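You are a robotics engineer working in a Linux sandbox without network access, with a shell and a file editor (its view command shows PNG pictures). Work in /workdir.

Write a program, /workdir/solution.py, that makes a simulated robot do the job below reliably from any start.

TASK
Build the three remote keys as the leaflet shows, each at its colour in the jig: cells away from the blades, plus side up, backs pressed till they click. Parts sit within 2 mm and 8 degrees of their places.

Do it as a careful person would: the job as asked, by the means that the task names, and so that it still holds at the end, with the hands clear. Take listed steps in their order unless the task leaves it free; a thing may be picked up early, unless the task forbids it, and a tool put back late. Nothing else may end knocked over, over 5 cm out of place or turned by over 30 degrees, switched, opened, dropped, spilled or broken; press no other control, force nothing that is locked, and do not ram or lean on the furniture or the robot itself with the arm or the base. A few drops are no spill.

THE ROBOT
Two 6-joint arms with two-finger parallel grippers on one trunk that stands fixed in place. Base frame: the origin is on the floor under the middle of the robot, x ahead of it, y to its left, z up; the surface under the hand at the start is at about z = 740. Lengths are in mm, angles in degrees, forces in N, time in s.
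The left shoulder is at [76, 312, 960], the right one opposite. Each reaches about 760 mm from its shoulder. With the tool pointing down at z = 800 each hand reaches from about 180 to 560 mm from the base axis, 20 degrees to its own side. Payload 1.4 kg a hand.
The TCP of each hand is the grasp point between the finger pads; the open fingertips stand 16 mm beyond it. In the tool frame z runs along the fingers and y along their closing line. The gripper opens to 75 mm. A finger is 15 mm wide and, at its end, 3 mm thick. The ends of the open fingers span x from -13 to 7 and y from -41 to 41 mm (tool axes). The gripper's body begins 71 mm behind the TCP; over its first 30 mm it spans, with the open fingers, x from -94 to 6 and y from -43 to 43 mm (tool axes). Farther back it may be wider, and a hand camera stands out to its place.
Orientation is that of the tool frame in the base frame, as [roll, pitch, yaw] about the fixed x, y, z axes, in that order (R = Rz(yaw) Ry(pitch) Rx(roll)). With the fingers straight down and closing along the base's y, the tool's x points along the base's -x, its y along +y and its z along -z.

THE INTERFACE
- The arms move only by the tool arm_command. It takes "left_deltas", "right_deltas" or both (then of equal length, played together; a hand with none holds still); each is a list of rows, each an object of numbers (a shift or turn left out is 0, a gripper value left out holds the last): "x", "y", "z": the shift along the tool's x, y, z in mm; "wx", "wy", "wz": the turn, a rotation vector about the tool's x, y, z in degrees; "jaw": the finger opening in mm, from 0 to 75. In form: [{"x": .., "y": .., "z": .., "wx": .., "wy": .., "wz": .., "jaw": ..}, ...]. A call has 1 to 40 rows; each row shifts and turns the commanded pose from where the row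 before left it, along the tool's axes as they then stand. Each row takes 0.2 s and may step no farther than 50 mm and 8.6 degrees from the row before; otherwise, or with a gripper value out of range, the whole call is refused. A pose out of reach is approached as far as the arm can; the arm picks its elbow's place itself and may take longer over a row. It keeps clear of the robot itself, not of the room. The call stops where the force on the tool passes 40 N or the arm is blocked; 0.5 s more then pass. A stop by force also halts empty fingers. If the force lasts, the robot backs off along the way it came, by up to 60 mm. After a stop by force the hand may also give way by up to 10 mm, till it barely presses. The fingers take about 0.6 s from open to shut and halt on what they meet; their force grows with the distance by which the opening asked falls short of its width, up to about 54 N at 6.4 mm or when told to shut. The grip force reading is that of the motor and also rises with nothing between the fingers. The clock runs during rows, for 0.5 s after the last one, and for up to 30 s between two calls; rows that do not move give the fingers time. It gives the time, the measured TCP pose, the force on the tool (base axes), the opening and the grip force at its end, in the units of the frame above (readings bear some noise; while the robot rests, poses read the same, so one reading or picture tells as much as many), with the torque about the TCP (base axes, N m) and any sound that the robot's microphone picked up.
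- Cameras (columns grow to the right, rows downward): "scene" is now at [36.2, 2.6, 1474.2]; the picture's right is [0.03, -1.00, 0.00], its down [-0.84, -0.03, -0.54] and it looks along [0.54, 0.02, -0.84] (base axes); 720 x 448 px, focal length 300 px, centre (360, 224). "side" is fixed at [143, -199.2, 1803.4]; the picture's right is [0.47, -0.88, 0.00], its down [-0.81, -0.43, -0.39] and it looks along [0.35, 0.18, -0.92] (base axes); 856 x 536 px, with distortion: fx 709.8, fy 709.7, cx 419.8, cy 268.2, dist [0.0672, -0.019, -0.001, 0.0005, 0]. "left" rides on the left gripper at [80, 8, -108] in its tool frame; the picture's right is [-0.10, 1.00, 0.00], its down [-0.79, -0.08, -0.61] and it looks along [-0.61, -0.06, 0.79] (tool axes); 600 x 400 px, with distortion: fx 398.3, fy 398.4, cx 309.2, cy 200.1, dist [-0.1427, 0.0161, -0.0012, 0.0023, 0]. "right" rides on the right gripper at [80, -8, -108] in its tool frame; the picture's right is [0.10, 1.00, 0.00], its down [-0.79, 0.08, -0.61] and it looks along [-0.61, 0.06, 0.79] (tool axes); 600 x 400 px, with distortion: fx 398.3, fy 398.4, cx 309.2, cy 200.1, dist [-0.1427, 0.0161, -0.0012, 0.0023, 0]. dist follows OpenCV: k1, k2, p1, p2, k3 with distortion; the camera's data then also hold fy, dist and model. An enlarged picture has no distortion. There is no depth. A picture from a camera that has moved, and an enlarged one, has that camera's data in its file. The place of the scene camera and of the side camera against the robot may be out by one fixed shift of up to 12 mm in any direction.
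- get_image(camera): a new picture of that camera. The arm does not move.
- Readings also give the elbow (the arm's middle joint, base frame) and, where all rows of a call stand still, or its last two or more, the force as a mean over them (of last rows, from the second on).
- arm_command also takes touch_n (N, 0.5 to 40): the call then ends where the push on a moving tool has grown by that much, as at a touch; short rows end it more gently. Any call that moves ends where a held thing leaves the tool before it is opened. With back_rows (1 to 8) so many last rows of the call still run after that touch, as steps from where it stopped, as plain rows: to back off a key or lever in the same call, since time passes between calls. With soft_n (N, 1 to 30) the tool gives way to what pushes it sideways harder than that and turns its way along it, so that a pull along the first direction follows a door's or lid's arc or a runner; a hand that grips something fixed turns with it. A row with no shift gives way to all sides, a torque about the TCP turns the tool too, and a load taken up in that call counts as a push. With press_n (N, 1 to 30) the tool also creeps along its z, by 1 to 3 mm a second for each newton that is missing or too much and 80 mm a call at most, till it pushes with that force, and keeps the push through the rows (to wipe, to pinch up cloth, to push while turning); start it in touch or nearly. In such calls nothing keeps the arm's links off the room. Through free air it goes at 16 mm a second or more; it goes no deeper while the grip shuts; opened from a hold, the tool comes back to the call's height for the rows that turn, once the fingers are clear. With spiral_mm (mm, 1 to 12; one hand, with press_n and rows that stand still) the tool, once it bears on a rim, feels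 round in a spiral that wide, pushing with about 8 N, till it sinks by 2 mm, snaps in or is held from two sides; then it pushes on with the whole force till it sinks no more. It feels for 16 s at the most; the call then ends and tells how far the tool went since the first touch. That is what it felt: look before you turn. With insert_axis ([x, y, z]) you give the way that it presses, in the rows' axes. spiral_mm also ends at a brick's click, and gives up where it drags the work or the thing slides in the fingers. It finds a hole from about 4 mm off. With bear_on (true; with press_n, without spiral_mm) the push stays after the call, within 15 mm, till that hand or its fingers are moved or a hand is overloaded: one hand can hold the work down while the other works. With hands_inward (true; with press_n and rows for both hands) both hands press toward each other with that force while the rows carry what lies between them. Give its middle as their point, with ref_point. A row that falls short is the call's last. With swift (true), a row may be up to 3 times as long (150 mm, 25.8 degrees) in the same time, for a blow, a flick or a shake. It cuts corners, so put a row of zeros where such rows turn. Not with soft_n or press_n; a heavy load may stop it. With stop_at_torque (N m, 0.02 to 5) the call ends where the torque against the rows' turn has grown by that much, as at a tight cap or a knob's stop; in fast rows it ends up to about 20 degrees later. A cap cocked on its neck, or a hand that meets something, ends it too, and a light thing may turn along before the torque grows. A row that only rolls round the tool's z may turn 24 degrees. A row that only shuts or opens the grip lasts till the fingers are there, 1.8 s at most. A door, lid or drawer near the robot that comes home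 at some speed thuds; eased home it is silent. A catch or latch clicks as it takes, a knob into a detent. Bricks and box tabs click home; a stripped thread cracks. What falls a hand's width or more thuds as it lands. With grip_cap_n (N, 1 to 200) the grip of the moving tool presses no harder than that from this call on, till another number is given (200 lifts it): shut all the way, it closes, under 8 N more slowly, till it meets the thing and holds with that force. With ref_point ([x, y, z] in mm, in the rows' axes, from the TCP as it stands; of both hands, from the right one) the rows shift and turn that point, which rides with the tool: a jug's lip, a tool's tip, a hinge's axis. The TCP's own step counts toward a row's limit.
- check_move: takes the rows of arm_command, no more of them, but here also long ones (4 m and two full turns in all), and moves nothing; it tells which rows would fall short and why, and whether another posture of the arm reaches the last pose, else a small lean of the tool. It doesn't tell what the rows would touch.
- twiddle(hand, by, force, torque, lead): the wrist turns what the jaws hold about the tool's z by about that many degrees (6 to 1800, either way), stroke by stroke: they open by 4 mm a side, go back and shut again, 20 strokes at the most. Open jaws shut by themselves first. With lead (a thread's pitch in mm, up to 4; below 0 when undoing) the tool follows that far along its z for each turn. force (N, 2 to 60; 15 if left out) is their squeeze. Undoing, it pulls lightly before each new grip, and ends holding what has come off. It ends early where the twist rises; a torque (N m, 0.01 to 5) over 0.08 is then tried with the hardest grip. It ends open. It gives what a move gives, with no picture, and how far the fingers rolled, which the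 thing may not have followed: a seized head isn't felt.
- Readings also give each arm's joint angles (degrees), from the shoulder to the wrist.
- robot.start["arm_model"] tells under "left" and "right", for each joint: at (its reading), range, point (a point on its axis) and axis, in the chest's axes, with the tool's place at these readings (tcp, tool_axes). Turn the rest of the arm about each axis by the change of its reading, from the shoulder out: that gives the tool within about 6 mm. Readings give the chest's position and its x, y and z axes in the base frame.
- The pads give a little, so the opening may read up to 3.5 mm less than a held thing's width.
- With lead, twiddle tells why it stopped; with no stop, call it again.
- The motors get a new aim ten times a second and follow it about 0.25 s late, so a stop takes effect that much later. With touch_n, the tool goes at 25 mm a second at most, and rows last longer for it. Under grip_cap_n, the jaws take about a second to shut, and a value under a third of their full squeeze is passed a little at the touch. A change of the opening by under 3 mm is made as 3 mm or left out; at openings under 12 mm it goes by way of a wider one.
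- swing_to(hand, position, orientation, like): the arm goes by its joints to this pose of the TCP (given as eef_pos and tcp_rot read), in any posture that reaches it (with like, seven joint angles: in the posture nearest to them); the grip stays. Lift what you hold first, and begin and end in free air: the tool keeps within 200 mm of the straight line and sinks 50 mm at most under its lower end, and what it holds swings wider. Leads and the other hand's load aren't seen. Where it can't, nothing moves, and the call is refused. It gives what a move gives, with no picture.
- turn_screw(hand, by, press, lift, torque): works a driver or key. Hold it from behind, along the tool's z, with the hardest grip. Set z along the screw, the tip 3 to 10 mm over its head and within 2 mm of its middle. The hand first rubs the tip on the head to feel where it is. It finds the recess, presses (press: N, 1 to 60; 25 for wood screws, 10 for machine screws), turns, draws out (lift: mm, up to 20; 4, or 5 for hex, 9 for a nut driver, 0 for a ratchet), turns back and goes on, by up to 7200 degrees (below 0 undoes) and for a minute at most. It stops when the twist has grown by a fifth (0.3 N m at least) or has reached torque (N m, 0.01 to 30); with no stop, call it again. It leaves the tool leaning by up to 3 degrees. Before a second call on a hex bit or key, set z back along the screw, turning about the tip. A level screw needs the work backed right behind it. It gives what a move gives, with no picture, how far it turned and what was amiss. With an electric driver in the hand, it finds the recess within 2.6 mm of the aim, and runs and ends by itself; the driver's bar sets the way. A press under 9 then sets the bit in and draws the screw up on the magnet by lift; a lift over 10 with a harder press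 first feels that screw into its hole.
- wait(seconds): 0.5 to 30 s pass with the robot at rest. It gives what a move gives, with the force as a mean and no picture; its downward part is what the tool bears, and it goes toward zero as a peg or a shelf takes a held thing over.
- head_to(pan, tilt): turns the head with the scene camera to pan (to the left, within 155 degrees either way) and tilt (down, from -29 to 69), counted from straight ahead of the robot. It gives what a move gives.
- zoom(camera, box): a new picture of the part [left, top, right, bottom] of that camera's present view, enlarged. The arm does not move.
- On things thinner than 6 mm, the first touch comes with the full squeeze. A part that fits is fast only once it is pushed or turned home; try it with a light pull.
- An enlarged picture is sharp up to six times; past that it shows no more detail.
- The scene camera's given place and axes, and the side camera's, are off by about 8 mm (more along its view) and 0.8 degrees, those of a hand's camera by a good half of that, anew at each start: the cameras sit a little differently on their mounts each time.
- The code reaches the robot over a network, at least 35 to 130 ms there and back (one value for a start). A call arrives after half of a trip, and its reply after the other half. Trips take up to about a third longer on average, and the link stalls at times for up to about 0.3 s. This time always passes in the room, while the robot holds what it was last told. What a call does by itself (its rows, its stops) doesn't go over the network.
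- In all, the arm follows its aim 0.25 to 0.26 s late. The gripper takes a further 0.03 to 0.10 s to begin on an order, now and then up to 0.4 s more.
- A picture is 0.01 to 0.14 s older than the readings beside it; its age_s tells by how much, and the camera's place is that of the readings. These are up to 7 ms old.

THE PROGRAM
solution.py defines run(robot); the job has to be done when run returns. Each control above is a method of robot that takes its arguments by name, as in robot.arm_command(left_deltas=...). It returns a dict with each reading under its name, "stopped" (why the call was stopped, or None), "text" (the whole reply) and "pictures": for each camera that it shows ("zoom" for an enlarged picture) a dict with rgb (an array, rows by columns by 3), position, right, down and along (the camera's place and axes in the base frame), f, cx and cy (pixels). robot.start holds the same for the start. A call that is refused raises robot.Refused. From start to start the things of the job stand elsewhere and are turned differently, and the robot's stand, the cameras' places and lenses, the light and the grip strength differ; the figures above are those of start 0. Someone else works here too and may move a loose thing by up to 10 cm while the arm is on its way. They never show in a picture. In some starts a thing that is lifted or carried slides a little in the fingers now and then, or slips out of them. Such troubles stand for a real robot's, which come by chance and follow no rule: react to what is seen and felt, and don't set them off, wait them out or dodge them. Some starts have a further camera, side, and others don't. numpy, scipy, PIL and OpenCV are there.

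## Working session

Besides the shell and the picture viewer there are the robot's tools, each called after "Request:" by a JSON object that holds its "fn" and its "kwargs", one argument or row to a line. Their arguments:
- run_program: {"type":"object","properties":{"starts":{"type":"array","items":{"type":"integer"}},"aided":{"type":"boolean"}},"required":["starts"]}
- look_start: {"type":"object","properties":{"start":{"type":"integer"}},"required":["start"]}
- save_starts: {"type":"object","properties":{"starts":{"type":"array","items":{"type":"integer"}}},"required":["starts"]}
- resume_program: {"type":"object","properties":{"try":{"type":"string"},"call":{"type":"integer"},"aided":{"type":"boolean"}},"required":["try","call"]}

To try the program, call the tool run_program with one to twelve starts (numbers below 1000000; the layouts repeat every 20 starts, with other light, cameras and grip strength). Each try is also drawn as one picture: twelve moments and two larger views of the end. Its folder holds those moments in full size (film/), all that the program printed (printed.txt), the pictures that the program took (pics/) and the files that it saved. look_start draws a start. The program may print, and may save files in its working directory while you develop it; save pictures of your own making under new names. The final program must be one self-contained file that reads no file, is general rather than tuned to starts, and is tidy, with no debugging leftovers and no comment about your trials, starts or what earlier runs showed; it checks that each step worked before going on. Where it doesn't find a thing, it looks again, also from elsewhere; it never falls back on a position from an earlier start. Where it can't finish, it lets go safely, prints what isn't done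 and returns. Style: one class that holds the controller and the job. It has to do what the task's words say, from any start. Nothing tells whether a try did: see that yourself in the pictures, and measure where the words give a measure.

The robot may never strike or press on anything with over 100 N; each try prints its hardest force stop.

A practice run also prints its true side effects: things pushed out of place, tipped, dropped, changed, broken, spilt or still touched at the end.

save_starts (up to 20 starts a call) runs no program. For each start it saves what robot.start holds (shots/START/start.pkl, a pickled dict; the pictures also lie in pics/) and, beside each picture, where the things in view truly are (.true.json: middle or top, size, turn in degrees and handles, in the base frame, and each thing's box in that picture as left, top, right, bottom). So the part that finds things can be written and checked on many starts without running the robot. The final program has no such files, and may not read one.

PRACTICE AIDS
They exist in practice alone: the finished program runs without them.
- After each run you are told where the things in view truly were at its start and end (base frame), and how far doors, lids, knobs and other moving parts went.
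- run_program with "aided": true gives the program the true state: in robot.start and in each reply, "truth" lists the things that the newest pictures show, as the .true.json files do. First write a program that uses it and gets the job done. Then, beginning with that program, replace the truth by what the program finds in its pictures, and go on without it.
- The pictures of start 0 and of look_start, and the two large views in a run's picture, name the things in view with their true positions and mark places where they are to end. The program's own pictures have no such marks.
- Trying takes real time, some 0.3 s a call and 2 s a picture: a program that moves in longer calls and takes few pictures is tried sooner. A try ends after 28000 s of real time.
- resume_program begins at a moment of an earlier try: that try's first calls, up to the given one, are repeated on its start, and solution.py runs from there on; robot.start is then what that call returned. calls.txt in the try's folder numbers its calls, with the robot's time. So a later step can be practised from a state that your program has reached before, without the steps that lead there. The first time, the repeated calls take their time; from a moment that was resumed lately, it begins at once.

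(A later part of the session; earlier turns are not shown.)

```bash
cd /workdir && cat src/c_vision.py
```

```text
# ---------------------------------------------------------------- fitting shapes to pictures

def camera_pose(picture):
    u, _, v = np.linalg.svd(np.array([picture["right"], picture["down"], picture["along"]]).T)
    pose = frame(*picture["position"])
    pose[:3, :3] = u @ v
    return pose


def make_view(picture, camera, gains):
    image = cv2.GaussianBlur(np.asarray(picture["rgb"], np.float32), (0, 0), 0.7) * np.float32(gains)
    return SimpleNamespace(image=image, camera=camera, gradients={}, dist=picture.get("dist"),
                           focal=np.float32([picture["f"], picture.get("fy", picture["f"])]),
                           centre=np.float32([picture["cx"], picture["cy"]]) - 0.5,
                           size=np.array(image.shape[1::-1]))


def project(view, points):
    """Pixels of points that are given in the camera's frame."""
    flat = np.clip(points[..., :2] / np.maximum(points[..., 2:], 1), -1.3, 1.3)
    if view.dist is not None:
        k1, k2, p1, p2, k3 = view.dist
        x, y = flat[..., 0], flat[..., 1]
        r = x * x + y * y
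        radial = 1 + r * (k1 + r * (k2 + r * k3))
        flat = np.stack([x * radial + 2 * p1 * x * y + p2 * (r + 2 * x * x),
                         y * radial + 2 * p2 * x * y + p1 * (r + 2 * y * y)], -1)
    return flat * view.focal + view.centre


def project_edges(view, pose, edges):
    """Pixels and outward normals of the samples, at a pose (or poses) in the camera's frame."""
    pixels = project(view, apply(pose, edges[:, :3]))
    along = project(view, apply(pose, edges[:, :3] + edges[:, 3:6])) - pixels
    along /= np.sqrt(along[..., :1] ** 2 + along[..., 1:] ** 2) + 1e-6
    return pixels, np.stack([-along[..., 1], along[..., 0]], -1)


def sample(view, pixels):
    pixels = pixels.astype(np.float32)
    return cv2.remap(view.image, pixels[..., 0], pixels[..., 1], cv2.INTER_LINEAR, borderMode=cv2.BORDER_REPLICATE)


def facing(edges, eye):
    """Which samples their rule lets be seen from the eye (or eyes), given in the shape's frame."""
    ray = eye[..., None, :] - edges[:, :3]
    cosine = (ray[..., 0] * edges[:, 4] - ray[..., 1] * edges[:, 3]) / norm(ray, axis=-1)
    return (edges[:, 9] == ALWAYS) | (edges[:, 9] * (cosine - 0.05) > 0.05)


def openness(view, pose):
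    """Cosine of the angle between a pose's z and the line to the camera."""
    ray = view.camera[:3, 3] - pose[..., :3, 3]
    return (ray * pose[..., :3, 2]).sum(-1) / norm(ray, axis=-1)


def hides(thing, eye, points, margin):
    """Which points the thing, grown by the margin, hides from the eye."""
    back = inv(thing.pose)
    a = (thing.shape.solids @ (back @ np.r_[eye, 1]) - margin)[..., None].astype(np.float32)
    b = (thing.shape.solids @ np.c_[apply(back, points), np.ones(len(points))].T - margin).astype(np.float32)
    t = a / np.where(a == b, np.float32(1e-6), a - b)
    enter, leave = np.where(a >= b, t, 0).max(1), np.where(a < b, t, 1).min(1)
    return (np.maximum(enter, 0) < np.minimum(leave, 1)).any(0)


def overlaps(view, point, things):
    """Whether a point falls on one of the things in the picture."""
    eye = view.camera[:3, 3]
    return any(hides(thing, eye, [2 * point - eye], 1)[0] for thing in things)


def seen_edges(view, thing, others):
    """The samples of a thing that should show in the view."""
    eye, edges = view.camera[:3, 3], thing.shape.edges
    pixels = project(view, apply(inv(view.camera) @ thing.pose, edges[:, :3]))
    edges = edges[facing(edges, (inv(thing.pose) @ view.camera)[:3, 3])
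                  & np.all((pixels > 3) & (pixels < view.size - 4), 1)]
    for other in others:
        if len(edges) and other is not thing:
            edges = edges[~hides(other, eye, apply(thing.pose, edges[:, :3]), 0.1)]
    return edges[~hides(thing, eye, apply(thing.pose, edges[:, :3]), -0.7)]


def colours_at(view, pose, points, others):
    """The colours of those points of a thing that are in sight."""
    points = apply(pose, np.array(points, float))
    for other in others:
        points = points[~hides(other, view.camera[:3, 3], points, 0.1)] if len(points) else points
    pixels = project(view, apply(inv(view.camera), points))
    pixels = pixels[np.all((pixels > 0) & (pixels < view.size - 1), 1)]
    return sample(view, pixels[None])[0] if len(pixels) else np.zeros((0, 3))


def has_colour(view, part, others):
    """Whether most of the part's face shows its colour. White is any grey; a steep cell mirrors any colour."""
    red, green, blue = colours_at(view, part.pose, part.shape.face, others).T + 4
    hits = {"red": red > 1.4 * green, "blue": (blue > 1.35 * red) & (blue > 1.15 * green),
            "green": (green > 1.12 * red) & (green > 1.05 * blue),
            "white": np.max([red, green, blue], 0) < 1.25 * np.min([red, green, blue], 0)}[part.tint]
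    return hits.sum() >= 0.55 * len(hits) or (part.kind == "cell" and slope(part.pose) > 25)


def stands_out(view, part, others):
    """Whether a white part or a cell is brighter than what is round it, unlike a patch of some grey thing."""
    ring = np.array(outline(*np.add(part.shape.size[:3], [10, 10, 5]), 3, "white"))[:, :3]
    face = colours_at(view, part.pose, part.shape.face, others).mean(1)
    ring = colours_at(view, part.pose, ring, []).mean(1)
    return min(len(face), len(ring)) > 3 and np.percentile(face, 65) > 1.12 * np.percentile(ring, 65)


def ink(view, cell):
    """How strongly thin dark strokes stand out on the cell's face."""
    x, y = np.meshgrid(*[np.arange(-10, 10, 0.1)] * 2)
    face = sample(view, project(view, apply(inv(view.camera) @ cell.pose, np.stack([x, y, 0 * x + CELL_TOP], -1))))
    face = np.where(np.hypot(x, y) < 8, cv2.GaussianBlur(face.mean(2), (0, 0), 2), 0)
    plain = cv2.morphologyEx(face, cv2.MORPH_CLOSE, cv2.getStructuringElement(cv2.MORPH_ELLIPSE, (21, 21)))
    return np.percentile(((plain - face) / (plain + 20))[np.hypot(x, y) < 7], 95)


def edge_gaps(view, pixels, normals, edges, reach):
    """Way in pixels from each sample to the picture's best edge along its normal, and that edge's step."""
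    ways = np.arange(-reach - 1, reach + 1.01, 0.5)
    line = pixels[:, None] + ways[:, None] * normals[:, None]
    along = (normals[:, ::-1] * [1, -1])[:, None]
    colours = np.mean([sample(view, line + k * along) for k in (-1.5, 0, 1.5)], 0)
    changes, ways = colours[:, :-2] - colours[:, 2:], ways[1:-1]
    steps = np.where(edges[:, 10:] > 0, norm(changes, axis=2) - 1, (changes * edges[:, None, 6:9]).sum(2))
    before, peak, after = steps[:, :-2], steps[:, 1:-1], steps[:, 2:]
    merit = np.where((peak >= before) & (peak >= after), np.sqrt(np.maximum(peak - 2, 0)), 0)
    merit *= np.exp(-0.7 * (ways[1:-1] / reach) ** 2)
    best = np.arange(len(pixels)), merit.argmax(1)
    bend = np.minimum(before[best] - 2 * peak[best] + after[best], -1e-6)
    gaps = ways[1:-1][best[1]] + 0.25 * np.clip((before[best] - after[best]) / bend, -1, 1)
    return gaps, np.where(merit[best] > 0, peak[best], 0)


def agreement(view, thing, others, tolerance=0.8):
    """Share of the thing's samples that lie on an edge of the picture, and how many are in sight."""
    edges = seen_edges(view, thing, others)
    if len(edges) < 10:
        return 0.0, len(edges)
    gaps, steps = edge_gaps(view, *project_edges(view, inv(view.camera) @ thing.pose, edges), edges, 2)
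    return float(np.mean(np.minimum(steps / 4, 1) / (1 + (gaps / tolerance) ** 4))), len(edges)


def refine(view, things, spreads, others, anchor=None, camera_spread=None, reaches=(6, 4, 3, 2, 2)):
    """Moves the things, and the camera about the anchor pose, onto the picture's edges.

    A spread is a square root of the covariance that is allowed. Returns the information that the
    picture gave about the anchor.
    """
    anchor = view.camera if anchor is None else anchor
    mount = inv(anchor) @ view.camera
    roots = [np.zeros((6, 6)) if camera_spread is None else camera_spread] + [np.diag(s) for s in spreads]
    starts, state = [thing.pose for thing in things], np.zeros((len(roots), 6))

    def rates(slopes, points, pose):
        local = slopes @ pose[:3, :3]
        return np.c_[local, np.radians(np.cross(apply(inv(pose), points), local))]

    for turn, reach in enumerate(reaches):
        if turn in (0, 2):
            seen = [seen_edges(view, thing, others) for thing in things]
        rows, gaps, trust = [np.zeros((0, state.size))], [[]], [[]]
        for i, (thing, edges) in enumerate(zip(things, seen), 1):
            if len(edges):
                pose = inv(view.camera) @ thing.pose
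                points, (pixels, normals) = apply(pose, edges[:, :3]), project_edges(view, pose, edges)
                slopes = np.stack([((project(view, points + 0.1 * e) - pixels) * normals).sum(1) / 0.1
                                   for e in np.eye(3)], 1)
                block = np.zeros((len(edges), state.size))
                block[:, :6] = -rates(slopes, points, inv(mount)) @ roots[0]
                block[:, 6 * i:6 * i + 6] = rates(slopes, points, pose) @ roots[i]
                gap, step = edge_gaps(view, pixels, normals, edges, reach)
                rows.append(block)
                gaps.append(gap)
                trust.append(np.minimum(step / 10, 1))
        rows, gaps, trust = np.concatenate(rows), np.concatenate(gaps), np.concatenate(trust)
        change = np.zeros(state.size)
        for scale in (0.6 * reach, 0.35 * reach, 0.2 * reach):
            weighted = rows.T * (trust / (1 + ((gaps - rows @ change) / scale) ** 2))
            normal = weighted @ rows + np.eye(state.size)
            change = np.linalg.solve(normal, weighted @ gaps - state.ravel())
        state += change.reshape(-1, 6)
        view.camera = anchor @ twist(roots[0] @ state[0]) @ mount
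        for thing, start, root, value in zip(things, starts, roots[1:], state[1:]):
            thing.pose = start @ twist(root @ value)
    unit = np.linalg.pinv(roots[0])
    return unit.T @ (inv(inv(normal)[:6, :6]) - np.eye(6)) @ unit


def is_gone(view, part, things):
    """Whether the part's place is in sight, and the part is not there."""
    trial, others = SimpleNamespace(**vars(part)), [thing for thing in things if thing is not part]
    refine(view, [trial], [FLAT], others)
    share, count = agreement(view, trial, others)
    return count > 10 + 0.08 * len(part.shape.edges) and (share < 0.4 or not has_colour(view, trial, others))


def is_lookalike(view, back, others):
    """Whether what has a back's outline shows the details of a shell, or of the back's other face."""
    for form in [shell_shape(back.tint), shell_underside(back.tint), back.faces[1]]:
        rival = SimpleNamespace(shape=form, pose=back.pose)
        refine(view, [rival], [FREE], others)
        if form is not back.shape and agreement(view, rival, others)[0] > 0.75:
            return True
    return False


def blade_vote(view, shell, others):
    """Above 0 where the picture shows the blade at the shell's front end, below 0 where at its rear end."""
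    ends = [agreement(view, SimpleNamespace(shape=BLADE, pose=shell.pose @ frame(yaw=yaw)), others, 1.5)
            for yaw in (0, 180)]
    return np.subtract(*[(share - 0.5) * count * (share > 0) for share, count in ends])


def gradient_map(view, level):
    """Colour gradients of the picture, made smaller by the given factor."""
    if level not in view.gradients:
        image = cv2.resize(view.image, None, fx=1 / level, fy=1 / level, interpolation=cv2.INTER_AREA)
        image = cv2.GaussianBlur(image, (0, 0), 1.0)
        pair = np.stack([cv2.Sobel(image, -1, 1, 0), cv2.Sobel(image, -1, 0, 1)], 2) / 8
        view.gradients[level] = np.pad(pair, ((1, 1), (1, 1), (0, 0), (0, 0)))
    return view.gradients[level]


def best_guesses(view, edges, poses, level, count, samples=60):
    """Indices of the few different poses (in the camera's frame) at which the edges match best."""
    edges = edges[np.unique(np.linspace(0, len(edges) - 1, samples).astype(int))].astype(np.float32)
    gradients, scores = gradient_map(view, level), []
    for batch in np.array_split(poses.astype(np.float32), len(poses) // 1000 + 1):
        pixels, normals = project_edges(view, batch, edges)
        cells = np.clip((pixels + 0.5) / level + 1, 0, np.array(gradients.shape[1::-1]) - 1).astype(int)
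        rise = np.einsum("nmdc,mc->nmd", gradients[cells[..., 1], cells[..., 0]], edges[:, 6:9])
        match = -(rise * normals).sum(2) / np.sqrt((rise ** 2).sum(2) + 4)
        match = np.where(edges[:, 10] > 0, abs(match), np.maximum(match, -0.5)) ** 3
        shown = facing(edges, inv(batch)[:, :3, 3])
        scores.append((match * shown).sum(1) / np.maximum(shown.sum(1), 1))
    order = np.argsort(-np.concatenate(scores))[:40 * count]
    pixels, chosen = project(view, apply(poses[order], edges[:, :3])), []
    for i in range(len(order)):
        if len(chosen) < count and all(abs(pixels[i] - pixels[k]).max() > 2 * level for k in chosen):
            chosen.append(i)
    return order[chosen]


def match(view, thing, others, poses, spread, level, count=5, merit=None):
    """Puts the thing at the best fit that begins at one of the poses, and returns its agreement."""
    results = []
    for i in best_guesses(view, thing.shape.edges, inv(view.camera) @ poses, level, count):
        thing.pose = poses[i]
        refine(view, [thing], [spread], others, reaches=(3 * level, 2 * level, level + 2, 3, 2, 2))
        share = agreement(view, thing, others)[0]
        results.append((share + (merit(thing) if merit else 0), share, thing.pose))
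    _, share, thing.pose = max(results, key=lambda result: result[0])
    return share


def blobs(view, tint, size, count, region, z):
    """Places in a region, at height z, where a patch of about that size stands out most by the tint."""
    x, y = np.meshgrid(np.arange(240, 840, 2.0), np.arange(-720, 620, 2.0))
    points = np.stack([x, y, 0 * x + z], -1)
    pixels = project(view, apply(inv(view.camera), points))
    inside = (np.all((pixels > 0) & (pixels < view.size - 1), -1) & region(points)).astype(np.float32)
    values = sample(view, pixels) @ np.float32(TINT[tint] / norm(TINT[tint]))

    def mean(width):
        return cv2.GaussianBlur(values * inside, (0, 0), width) / (cv2.GaussianBlur(inside, (0, 0), width) + 1e-6)

    contrast = (mean(size / 6) - mean(size / 2.5)) * inside
    peaks = (contrast == cv2.dilate(contrast, np.ones((9, 9)))) & (contrast > 2)
    return points[peaks][np.argsort(-contrast[peaks])[:count]]
```

```bash
cd /workdir && cat src/d_see.py
```

```text
# ---------------------------------------------------------------- the controller and the job

FIXED = np.zeros(6)
FLAT = np.array([2, 2, 0.05, 0.05, 0.05, 3])
FREE = np.array([4, 4, 4, 10, 10, 8])
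LEANING = np.array([0.7, 0.7, 0.3, 2, 2, 0.01])
SEEN = np.array([2, 2, 0.8, 2, 2, 3])
SEATED = np.array([0.8, 0.8, 0, 0, 0, 1.2])
ASKEW = np.array([2.5, 2.5, 1.2, 6, 6, 3])
HELD = np.array([1, 1, 1, 3, 3, 3])
GOOD_MATCH = 0.6
TIP, CAMERA = np.array([0, 0, 16, 1]), np.array([80, 0, -108, 1])  # in the tool's frame
BIAS_SIZES = np.r_[0.7, 1, 1, 2, 2, 2,  # zero points of the joints
                   12, 12, 3, 0.3, 0.3, 1,  # the head camera's idea of the room
                   3, 3, 3, 2, 2, 2,  # the wrist
                   1, 1, 1, 0.4, 0.4, 0.4,  # play, which changes as the arm moves
                   1, 1, 1]  # sag of the three pitching joints
JOINT_STIFFNESS = np.array([80, 80, 80, 10, 10, 10])  # N m / rad
JOINT_LAG = np.array([[-0.28, -1.4, -0.3, -0.65, -0.48, -0.38],  # by how much a joint stops short, either way
                      [0.3, 0.75, 0.5, 0.34, 0.5, 0.33]])
JOINT_STEP = np.array([0.06, 0.5, 0.3, 0.25, 0.4, 0.3])  # the least that a joint slips
JOINT_PLAY = np.array([0.11, 0.03, 0.01, 0.03, 0.06, 0.03])  # half of the backlash
JOINT_FLEX = np.array([0.04, 0.05, 0.03, 0.03, 0.05, 0.01])  # share of the motor's lead by which a link yields
CARRY_HEIGHT = 795.0
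PATIENCE = 8  # how often a step may fail
ORDER = ("shell", "board", "cell", "back")
TURNING_TILT = -29  # of the hand, as it takes a part to turn it over
MOUTH = 3.0  # height over its seat at which a part meets the rim
LEEWAY = {"shell": 1.8, "board": 1.4, "cell": 2.0}  # how far off its seat's middle a part may be seen
RELEASE_GAPS = {"shell": 12, "board": 2, "cell": 3, "back": 12}
GRIPS = {  # x, top, depth and width of what is gripped, the turns of the hand, and whether the part can be fitted so
    "shell": [(3, SHELL_RIM, 5.0, 38, (0, 180), True), (46, 5.2, 3.5, 8.2, (0, 180), False)],
    "board": [(HOLDER_X, HOLDER_RIM, 2.9, 24.8, (*range(54, 127, 9), *range(234, 307, 9)), True),
              (HOLDER_X, HOLDER_RIM, 2.9, 24.8, (*range(-40, 41, 20), *range(140, 221, 20)), False)],
    "plate": [(0, 4.8, 3.6, 30.6, (0, 180), True), (0, 4.8, 3.6, 60.6, (90, 270), False)],
    "cell": [(0, CELL_TOP, 3.0, 20, range(0, 360, 10), True)],
    "back": [(0, BACK_TOP - 1, 4.5, 38, (0, 180), True), (0, BACK_TOP - 1, 4.5, 68, (90, 270), True)]}


def above(tool, height=CARRY_HEIGHT):
    """The pose drawn up and back till the fingertips are at that height."""
    way = [0, 0, 0.4] - tool[:3, 2]
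    return frame(*way * max(height - (tool @ TIP)[2], 0) / way[2]) @ tool


def fingertips(tool, opening):
    """The corners of the fingers' ends."""
    return apply(tool, np.array([(x, y * opening / 2, TIP[2]) for x in (-5.2, 5.2) for y in (-1, 1)]))


def new_part(kind, tint, *faces):
    """A part, with the shapes that it shows when it lies the right way up and upside down."""
    return SimpleNamespace(kind=kind, tint=tint, faces=faces, shape=faces[0], pose=None, spread=FREE, last=None)


def overturned(part):
    return part.shape is part.faces[1]


def top_of(part):
    return (part.pose @ [0, 0, part.shape.size[3], 1])[:3]


def rim_of(part, z=0.0):
    return np.array(outline(*part.shape.size[:3], z, "white"))[:, :3]


class KeyBuilder:
    def __init__(self, robot):
        self.robot, self.reading = robot, robot.start
        self.rng = np.random.default_rng(0)
        self.head = self.jig = None
        self.fixtures, self.nests, self.phantoms, self.misses, self.clicked = [], {}, [], [], False
        self.built, self.closed = {colour: {} for colour in COLOURS}, set()
        self.gains = dict.fromkeys(("scene", *MIRROR), 1.0)
        self.parts = ([new_part("shell", c, shell_shape(c), shell_underside(c)) for c in COLOURS]
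                      + [new_part("board", "green", board_shape(), board_underside()) for _ in COLOURS]
                      + [new_part("back", c, back_shape(c), back_underside(c)) for c in COLOURS]
                      + [new_part("cell", "white", PLUS_UP, MINUS_UP) for _ in COLOURS])
        self.arms = {hand: self.new_arm(hand) for hand in MIRROR}

    # ------------------------------------------------------------ finding things

    def things(self):
        return self.fixtures + [part for part in self.parts if part.pose is not None]

    def head_view(self):
        """The whole work top, put together from eight enlarged pictures of the head camera."""
        whole = self.robot.get_image(camera="scene")["pictures"]["scene"]
        height, width = whole["rgb"].shape[:2]
        w, h = np.array([width, height]) * whole["f"] / 1800
        rows = []
        for j in (-1, 0):
            rows.append([])
            for i in (-2, -1, 0, 1):
                left, top = whole["cx"] + i * w, whole["cy"] + j * h
                box = [float(side) for side in (left, top, left + w, top + h)]
                tile = self.robot.zoom(camera="scene", box=box)["pictures"]["zoom"]
                k = 1800 / tile["f"]
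                warp = np.array([[k, 0, -i * width - k * tile["cx"]], [0, k, -j * height - k * tile["cy"]]])
                rows[-1].append(cv2.warpAffine(np.float32(tile["rgb"]), warp, (width, height),
                                               borderMode=cv2.BORDER_REPLICATE))
        picture = {"rgb": np.vstack([np.hstack(row) for row in rows]), "f": 1800, "cx": 2 * width, "cy": height}
        return make_view(picture, camera_pose(tile) if self.head is None else self.head, self.gains["scene"])

    def find_fixture(self, view, form, centre, spans):
        """Searches for a fixture round a pose, within one span of x, y and yaw after the other."""
        best, found = 0.5, None
        for x, y, yaw in spans:
            if best < 0.75:
                fixture, span = SimpleNamespace(shape=form, pose=None, spread=FIXED), np.array([x, y, 0, 0, 0, yaw])
                poses = centre @ twist(self.rng.uniform(-span, span, (180 * x, 6)))
                poses = poses[best_guesses(view, form.edges[:100], inv(view.camera) @ poses, 12, 8)]
                poses = np.resize(poses, (4000, 4, 4)) @ twist(self.rng.normal(size=(4000, 6)) * [5, 5, 0, 0, 0, 2])
                share = match(view, fixture, [], poses, np.array([10, 10, 12, 1, 1, 4]), 5, 4)
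                if share > best:
                    best, found = share, fixture
        return found

    def find_fixtures(self, view):
        """Finds the jig and the trays, reads the nests' colours, and trues the head camera up on them."""
        jig = self.find_fixture(view, jig_shape([None] * 3), frame(520, 0, JIG_TOP), [(160, 260, 16)] * 3)
        if jig is None:
            return False
        self.fixtures = [jig] + [self.find_fixture(view, tray_shape(posts), jig.pose @ frame(25, y, TRAY_TOP - JIG_TOP),
                                                   [(15, 15, 2), (60, 60, 8), (160, 120, 16)])
                                 for posts, y in ((LEFT_POSTS, 245), (RIGHT_POSTS, -245))]
        if None in self.fixtures:
            return False
        corners = np.array([[x, y, 0] for x in (-80, 80) for y in (-80, 80)])
        ground = np.vstack([apply(f.pose, corners + [0, 0, TABLE - z])
                            for f, z in zip(self.fixtures, (JIG_TOP, TRAY_TOP, TRAY_TOP))])
        centre = ground.mean(0)
        rise = np.degrees(np.linalg.lstsq((ground - centre)[:, :2], (ground - centre)[:, 2], rcond=None)[0])
        level = frame(*centre[:2], TABLE, roll=-rise[1], pitch=rise[0]) @ frame(*-centre)
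        view.camera = level @ view.camera
        for fixture, z in zip(self.fixtures, (JIG_TOP, TRAY_TOP, TRAY_TOP)):
            fixture.pose = frame(*(level @ fixture.pose)[:2, 3], z, yaw=heading(fixture.pose))
        self.jig = jig
        self.balance("scene", view, [])
        rows = (NEST_PITCH, 0, -NEST_PITCH)
        dots = apply(inv(view.camera) @ self.jig.pose, np.array([[DOT_X, y, 0] for y in rows]))
        blueness = sample(view, project(view, dots)[None])[0] @ [-1, 0, 1]
        colours = [COLOURS[rank] for rank in np.argsort(np.argsort(blueness))]
        self.jig.shape = jig_shape(colours)
        refine(view, self.fixtures, [FLAT * [1, 1, 0, 0, 0, 1]] * 3, self.fixtures,
               camera_spread=np.diag([5, 5, 5, 0.5, 0.5, 0.1]))
        self.head = view.camera
        self.nests = {colour: self.jig.pose @ frame(y=y) for colour, y in zip(colours, rows)}
        return True

    def balance(self, camera, view, others):
        """Sets a camera's gains so that the jig looks a middle grey."""
        spots = [(x, y, 0) for x in range(-40, 70, 15) for y in range(-100, 101, 20)]
        grey = np.median(colours_at(view, self.jig.pose, spots, others), 0)
        gains = np.clip(130, 0.8 * grey.mean(), 1.4 * grey.mean()) / grey
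        view.image, view.gradients = view.image * gains, {}
        self.gains[camera] = self.gains[camera] * gains

    def ground(self, x, y):
        """Height of the table, or of the fixture on it, at a place."""
        for z in (POST_TOP, JIG_TOP, TRAY_TOP):
            if any(depth_inside(fixture, np.array([[x, y, z - 1]]))[0] > 0 for fixture in self.fixtures):
                return z
        return TABLE

    def lay_flat(self, view, part, others, share):
        """Takes the part as lying flat on the table or a fixture if the picture agrees with that."""
        eye, top, yaw = view.camera[:3, 3], top_of(part), heading(part.pose)
        best, part.spread = share - 0.08, FREE
        for level in (POST_TOP, JIG_TOP, TRAY_TOP, TABLE):
            z = level - (6 if (part.kind, level) == ("back", POST_TOP) and not overturned(part) else 0)
            x, y, _ = eye + (top - eye) * (z + part.shape.size[3] - eye[2]) / (top[2] - eye[2])
            spot = np.array([[x, y, level + 2.5]])
            if self.ground(x, y) == level and all(depth_inside(other, spot)[0] < 0 for other in others):
                for form in (PLUS_UP, MINUS_UP) if part.kind == "cell" else (part.shape,):
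                    flat = SimpleNamespace(shape=form, pose=frame(x, y, z, yaw=yaw))
                    refine(view, [flat], [FLAT], others, reaches=(3, 2, 2))
                    flat_share = agreement(view, flat, others)[0]
                    if flat_share > best + 0.1 * (part.spread is FLAT):
                        best, part.shape, part.pose, part.spread = flat_share, form, flat.pose, FLAT
                if part.spread is FLAT:
                    return best
        return share

    def guesses(self, view, part, centre, shift, n):
        """Poses in which the part might lie, with its top near the centre."""
        lean = self.rng.uniform(0, 1, n) ** 2 * (80 if part.kind == "cell" else 25)
        way = self.rng.uniform(0, 2 * np.pi, n)
        tops = centre + self.rng.normal(size=(n, 3)) * [shift, shift, 0]
        turns = np.outer(self.rng.uniform(-180, 180, n), np.eye(6)[5])
        poses = twist(np.c_[tops, lean * np.cos(way), lean * np.sin(way), 0 * way]) @ twist(turns)
        return poses[openness(view, poses) > 0.25] @ frame(z=-part.shape.size[3])

    def rivals(self, part):
        """The known parts of the same colour."""
        return [other for other in self.parts
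                if other is not part and other.pose is not None and other.tint == part.tint]

    def on_jig(self, points):
        return np.all(abs(apply(inv(self.jig.pose), points) - [7, 0, 0]) < [68, 115, 50], -1)

    def lying_matches(self, view, part, others, near):
        """Fits the part where it was last, where its colour stands out, and in the nests."""
        small = part.kind == "cell"
        size, count = (20, 36) if small else (50, 12 if part.tint == "white" else 6)
        spots = [] if part.last is None else [part.last]
        spots += [spot for spot in blobs(view, part.tint, size, count, lambda points: ~self.on_jig(points), POST_TOP)
                  if not overlaps(view, spot, self.rivals(part))]
        spots += list(blobs(view, part.tint, size, count, self.on_jig, JIG_TOP + part.shape.size[3] + 5))
        spots += [(nest @ [HOLDER_X * small, 0, SHELL_RIM, 1])[:3] for nest in self.nests.values()]
        faces = [part.shape] if small or part.last is None else part.faces
        for spot, face in product(filter(near, spots), faces):
            trial = SimpleNamespace(**{**vars(part), "shape": face})
            level = int(np.clip(view.focal[0] / norm(spot - view.camera[:3, 3]) * (1 if small else 2), 2, 5))
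            poses = self.guesses(view, part, spot, 2.5 if small else 4, 1500 if small else 5000)
            share = match(view, trial, others, poses, FREE, level, 3, lambda thing: -slope(thing.pose) / 500)
            if part.kind in ("shell", "board") and share > 0.3:
                share = match(view, trial, others, trial.pose @ [frame(), frame(yaw=180)], FREE, 2, 2,
                              lambda thing: part.kind == "shell" and blade_vote(view, thing, others) / 200)
            if share > 0.5 - 0.15 * small:
                share = self.lay_flat(view, trial, others, share)
                if small and trial.spread is FREE:
                    share -= 0.15 + min(slope(trial.pose), 90 if part.last is None else 25) / 200
                if part.tint != "white" or stands_out(view, trial, others):
                    yield share, trial

    def leaning_matches(self, view, cell, others, near):
        """Fits a cell that leans on a post, or on a side of the jig, against which it is dim."""
        ring = [frame(yaw=yaw) @ frame(5.85) for yaw in range(0, 360, 6)]
        walls = [(self.fixtures[1].pose @ frame(CELL_POST_X, y) @ ring, False) for y in POST_ROWS]
        for k, (out, half) in enumerate(((70.5, 117.5), (117.5, 70.5)) * 2):
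            side = self.jig.pose @ frame(7, 0, TABLE - JIG_TOP, yaw=90 * k)
            walls.append(([side @ frame(out, y) for y in np.arange(-half, half)], True))
        for feet, dim in walls:
            height = JIG_TOP - TABLE if dim else POST_TOP - TRAY_TOP
            leans = [frame(height / np.tan(lean), pitch=np.degrees(lean)) @ frame(-10)
                     for lean in np.arange(np.arcsin(height / 20), 1.15, 0.05)]
            poses = np.reshape([foot @ leans for foot in feet if near(foot[:3, 3])], (-1, 4, 4))
            poses = poses[openness(view, poses) > (0.45 if dim else 0.15)]
            if len(poses):
                trial = SimpleNamespace(shape=dim_shape(cell) if dim else cell.shape)
                share = match(view, trial, others, poses, LEANING, 2, 4) * (0.8 if dim else 0.9)
                yield share, SimpleNamespace(**{**vars(cell), "pose": trial.pose, "spread": LEANING})

    def suspicion(self, part):
        """By how much less a match counts: far from the work, or where an earlier one came to nothing."""
        top = top_of(part)
        gap = min(z - self.ground(x, y) for x, y, z in apply(part.pose, rim_of(part)[::4]))
        x, y, _, _ = inv(self.jig.pose) @ [*top, 1]
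        far = 250 if part.kind == "back" else 200
        if abs(y) > 540 or x > far + 90 or gap > 25 or top[2] < self.ground(*top[:2]) - 7:
            return 1
        remote = x > far or abs(y) > 470 or (part.last is not None and norm(top - part.last) > 130)
        return 0.1 * (remote + sum(kind == part.kind and norm(top - spot) < 5 for kind, spot in self.phantoms))

    def is_mistaken(self, view, trial, rivals, others):
        """Whether a match is mostly hidden, has the wrong looks, or is really that of a known part."""
        top = top_of(trial)
        level = top[2] + (3 if trial.kind == "cell" else -3)
        higher = [rival for rival in rivals if rival.kind != trial.kind and top_of(rival)[2] > level]
        return (overlaps(view, top, higher)
                or any(rival.kind == trial.kind and norm((top_of(rival) - top)[:2]) < 12 for rival in rivals)
                or agreement(view, trial, others)[1] < 0.25 * len(trial.shape.edges)
                or not has_colour(view, trial, others) or (trial.kind == "back" and is_lookalike(view, trial, others)))

    def find(self, view, part, others, reach=np.inf):
        """Searches the view for the part, within reach of where it was, and puts it at the best good match."""
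        def near(spot):
            return part.last is None or norm(spot - part.last) < reach

        best, others = 0, [other for other in others if other is not part]
        leaning = self.leaning_matches(view, part, others, near) if part.kind == "cell" else ()
        for share, trial in chain(self.lying_matches(view, part, others, near), leaning):
            share -= self.suspicion(trial)
            if (share > max(best, 0.45 if trial.spread is LEANING else GOOD_MATCH)
                    and not self.is_mistaken(view, trial, self.rivals(part), others)):
                best, part.shape, part.pose, part.spread = share, trial.shape, trial.pose, trial.spread
                if best > (0.9 if part.kind == "cell" else 0.85):
                    break
        return best

    def track(self, view, part, close=False):
        """Fits the part where it was last seen, or searches round there. Tells whether it was found.

        Close to the fingers their shadow spoils the picture, and the earlier pose counts for more.
        A steep part that is seen edge-on keeps its pose.
        """
        others = [other for other in view.others if other is not part]
        ways = [(dim_shape(part), part.spread / 12, 0.4), (part.shape, part.spread, 0.4),
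                (dim_shape(part), part.spread, 0.55)]
        for form, spread, least in ways[not close:2 + (part.kind == "cell")]:
            trial = SimpleNamespace(**{**vars(part), "shape": form})
            refine(view, [trial], [spread], others)
            share = agreement(view, trial, others)[0]
            stayed = norm(offset(part.pose, trial.pose)) < 1.5
            if share > (least if stayed else 0.65) and (spread is not part.spread or has_colour(view, trial, others)):
                part.pose = trial.pose
                if part.spread is FREE:
                    self.lay_flat(view, part, others, share)
                if part.kind == "shell" and blade_vote(view, part, others) < -12:
                    part.pose = part.pose @ frame(yaw=180)
                break
        else:
            if slope(part.pose) < 25 or openness(view, part.pose) > 0.3:
                self.lose(part)
                self.find(view, part, others, 30)
        part.spread = FLAT if part.spread is FLAT else SEEN
        return part.pose is not None

    def lose(self, part):
        """Forgets where a part is; a key that had it must be built anew from there."""
        part.last, part.pose = top_of(part), None
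        for key in self.built.values():
            if key.get(part.kind) is part:
                for kind in ORDER[ORDER.index(part.kind):]:
                    key.pop(kind, None)

    def follow(self, view, key):
        """Keeps up with the parts of a key, which shift within their play."""
        shift = np.eye(4)
        for part in key.values():
            others = [other for other in view.others if other is not part]
            old, part.pose = part.pose, shift @ part.pose
            best = max(agreement(view, part, others)[0], 0.55)
            for start in (part.pose, old):
                trial = SimpleNamespace(shape=part.shape, pose=start)
                refine(view, [trial], [SEATED], others)
                share, count = agreement(view, trial, others)
                if count > 30 and share > best:
                    best, part.pose = share, trial.pose
            shift = part.pose @ inv(old)

    def survey(self):
        """Checks on all parts with the head camera, both arms being out of its way."""
        for arm in self.arms.values():
            self.park(arm)
        view = self.head_view()
        if self.jig is None and not self.find_fixtures(view):
            raise RuntimeError("the jig and the trays are not in sight")
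        for parts in (self.loose_parts(), [part for key in self.built.values() for part in key.values()]):
            for part in sorted(parts, key=lambda part: -ORDER.index(part.kind)):
                if part.pose is not None and is_gone(view, part, self.things()):
                    self.lose(part)
            for part in parts:
                if part.pose is None:
                    self.find(view, part, self.things())
```

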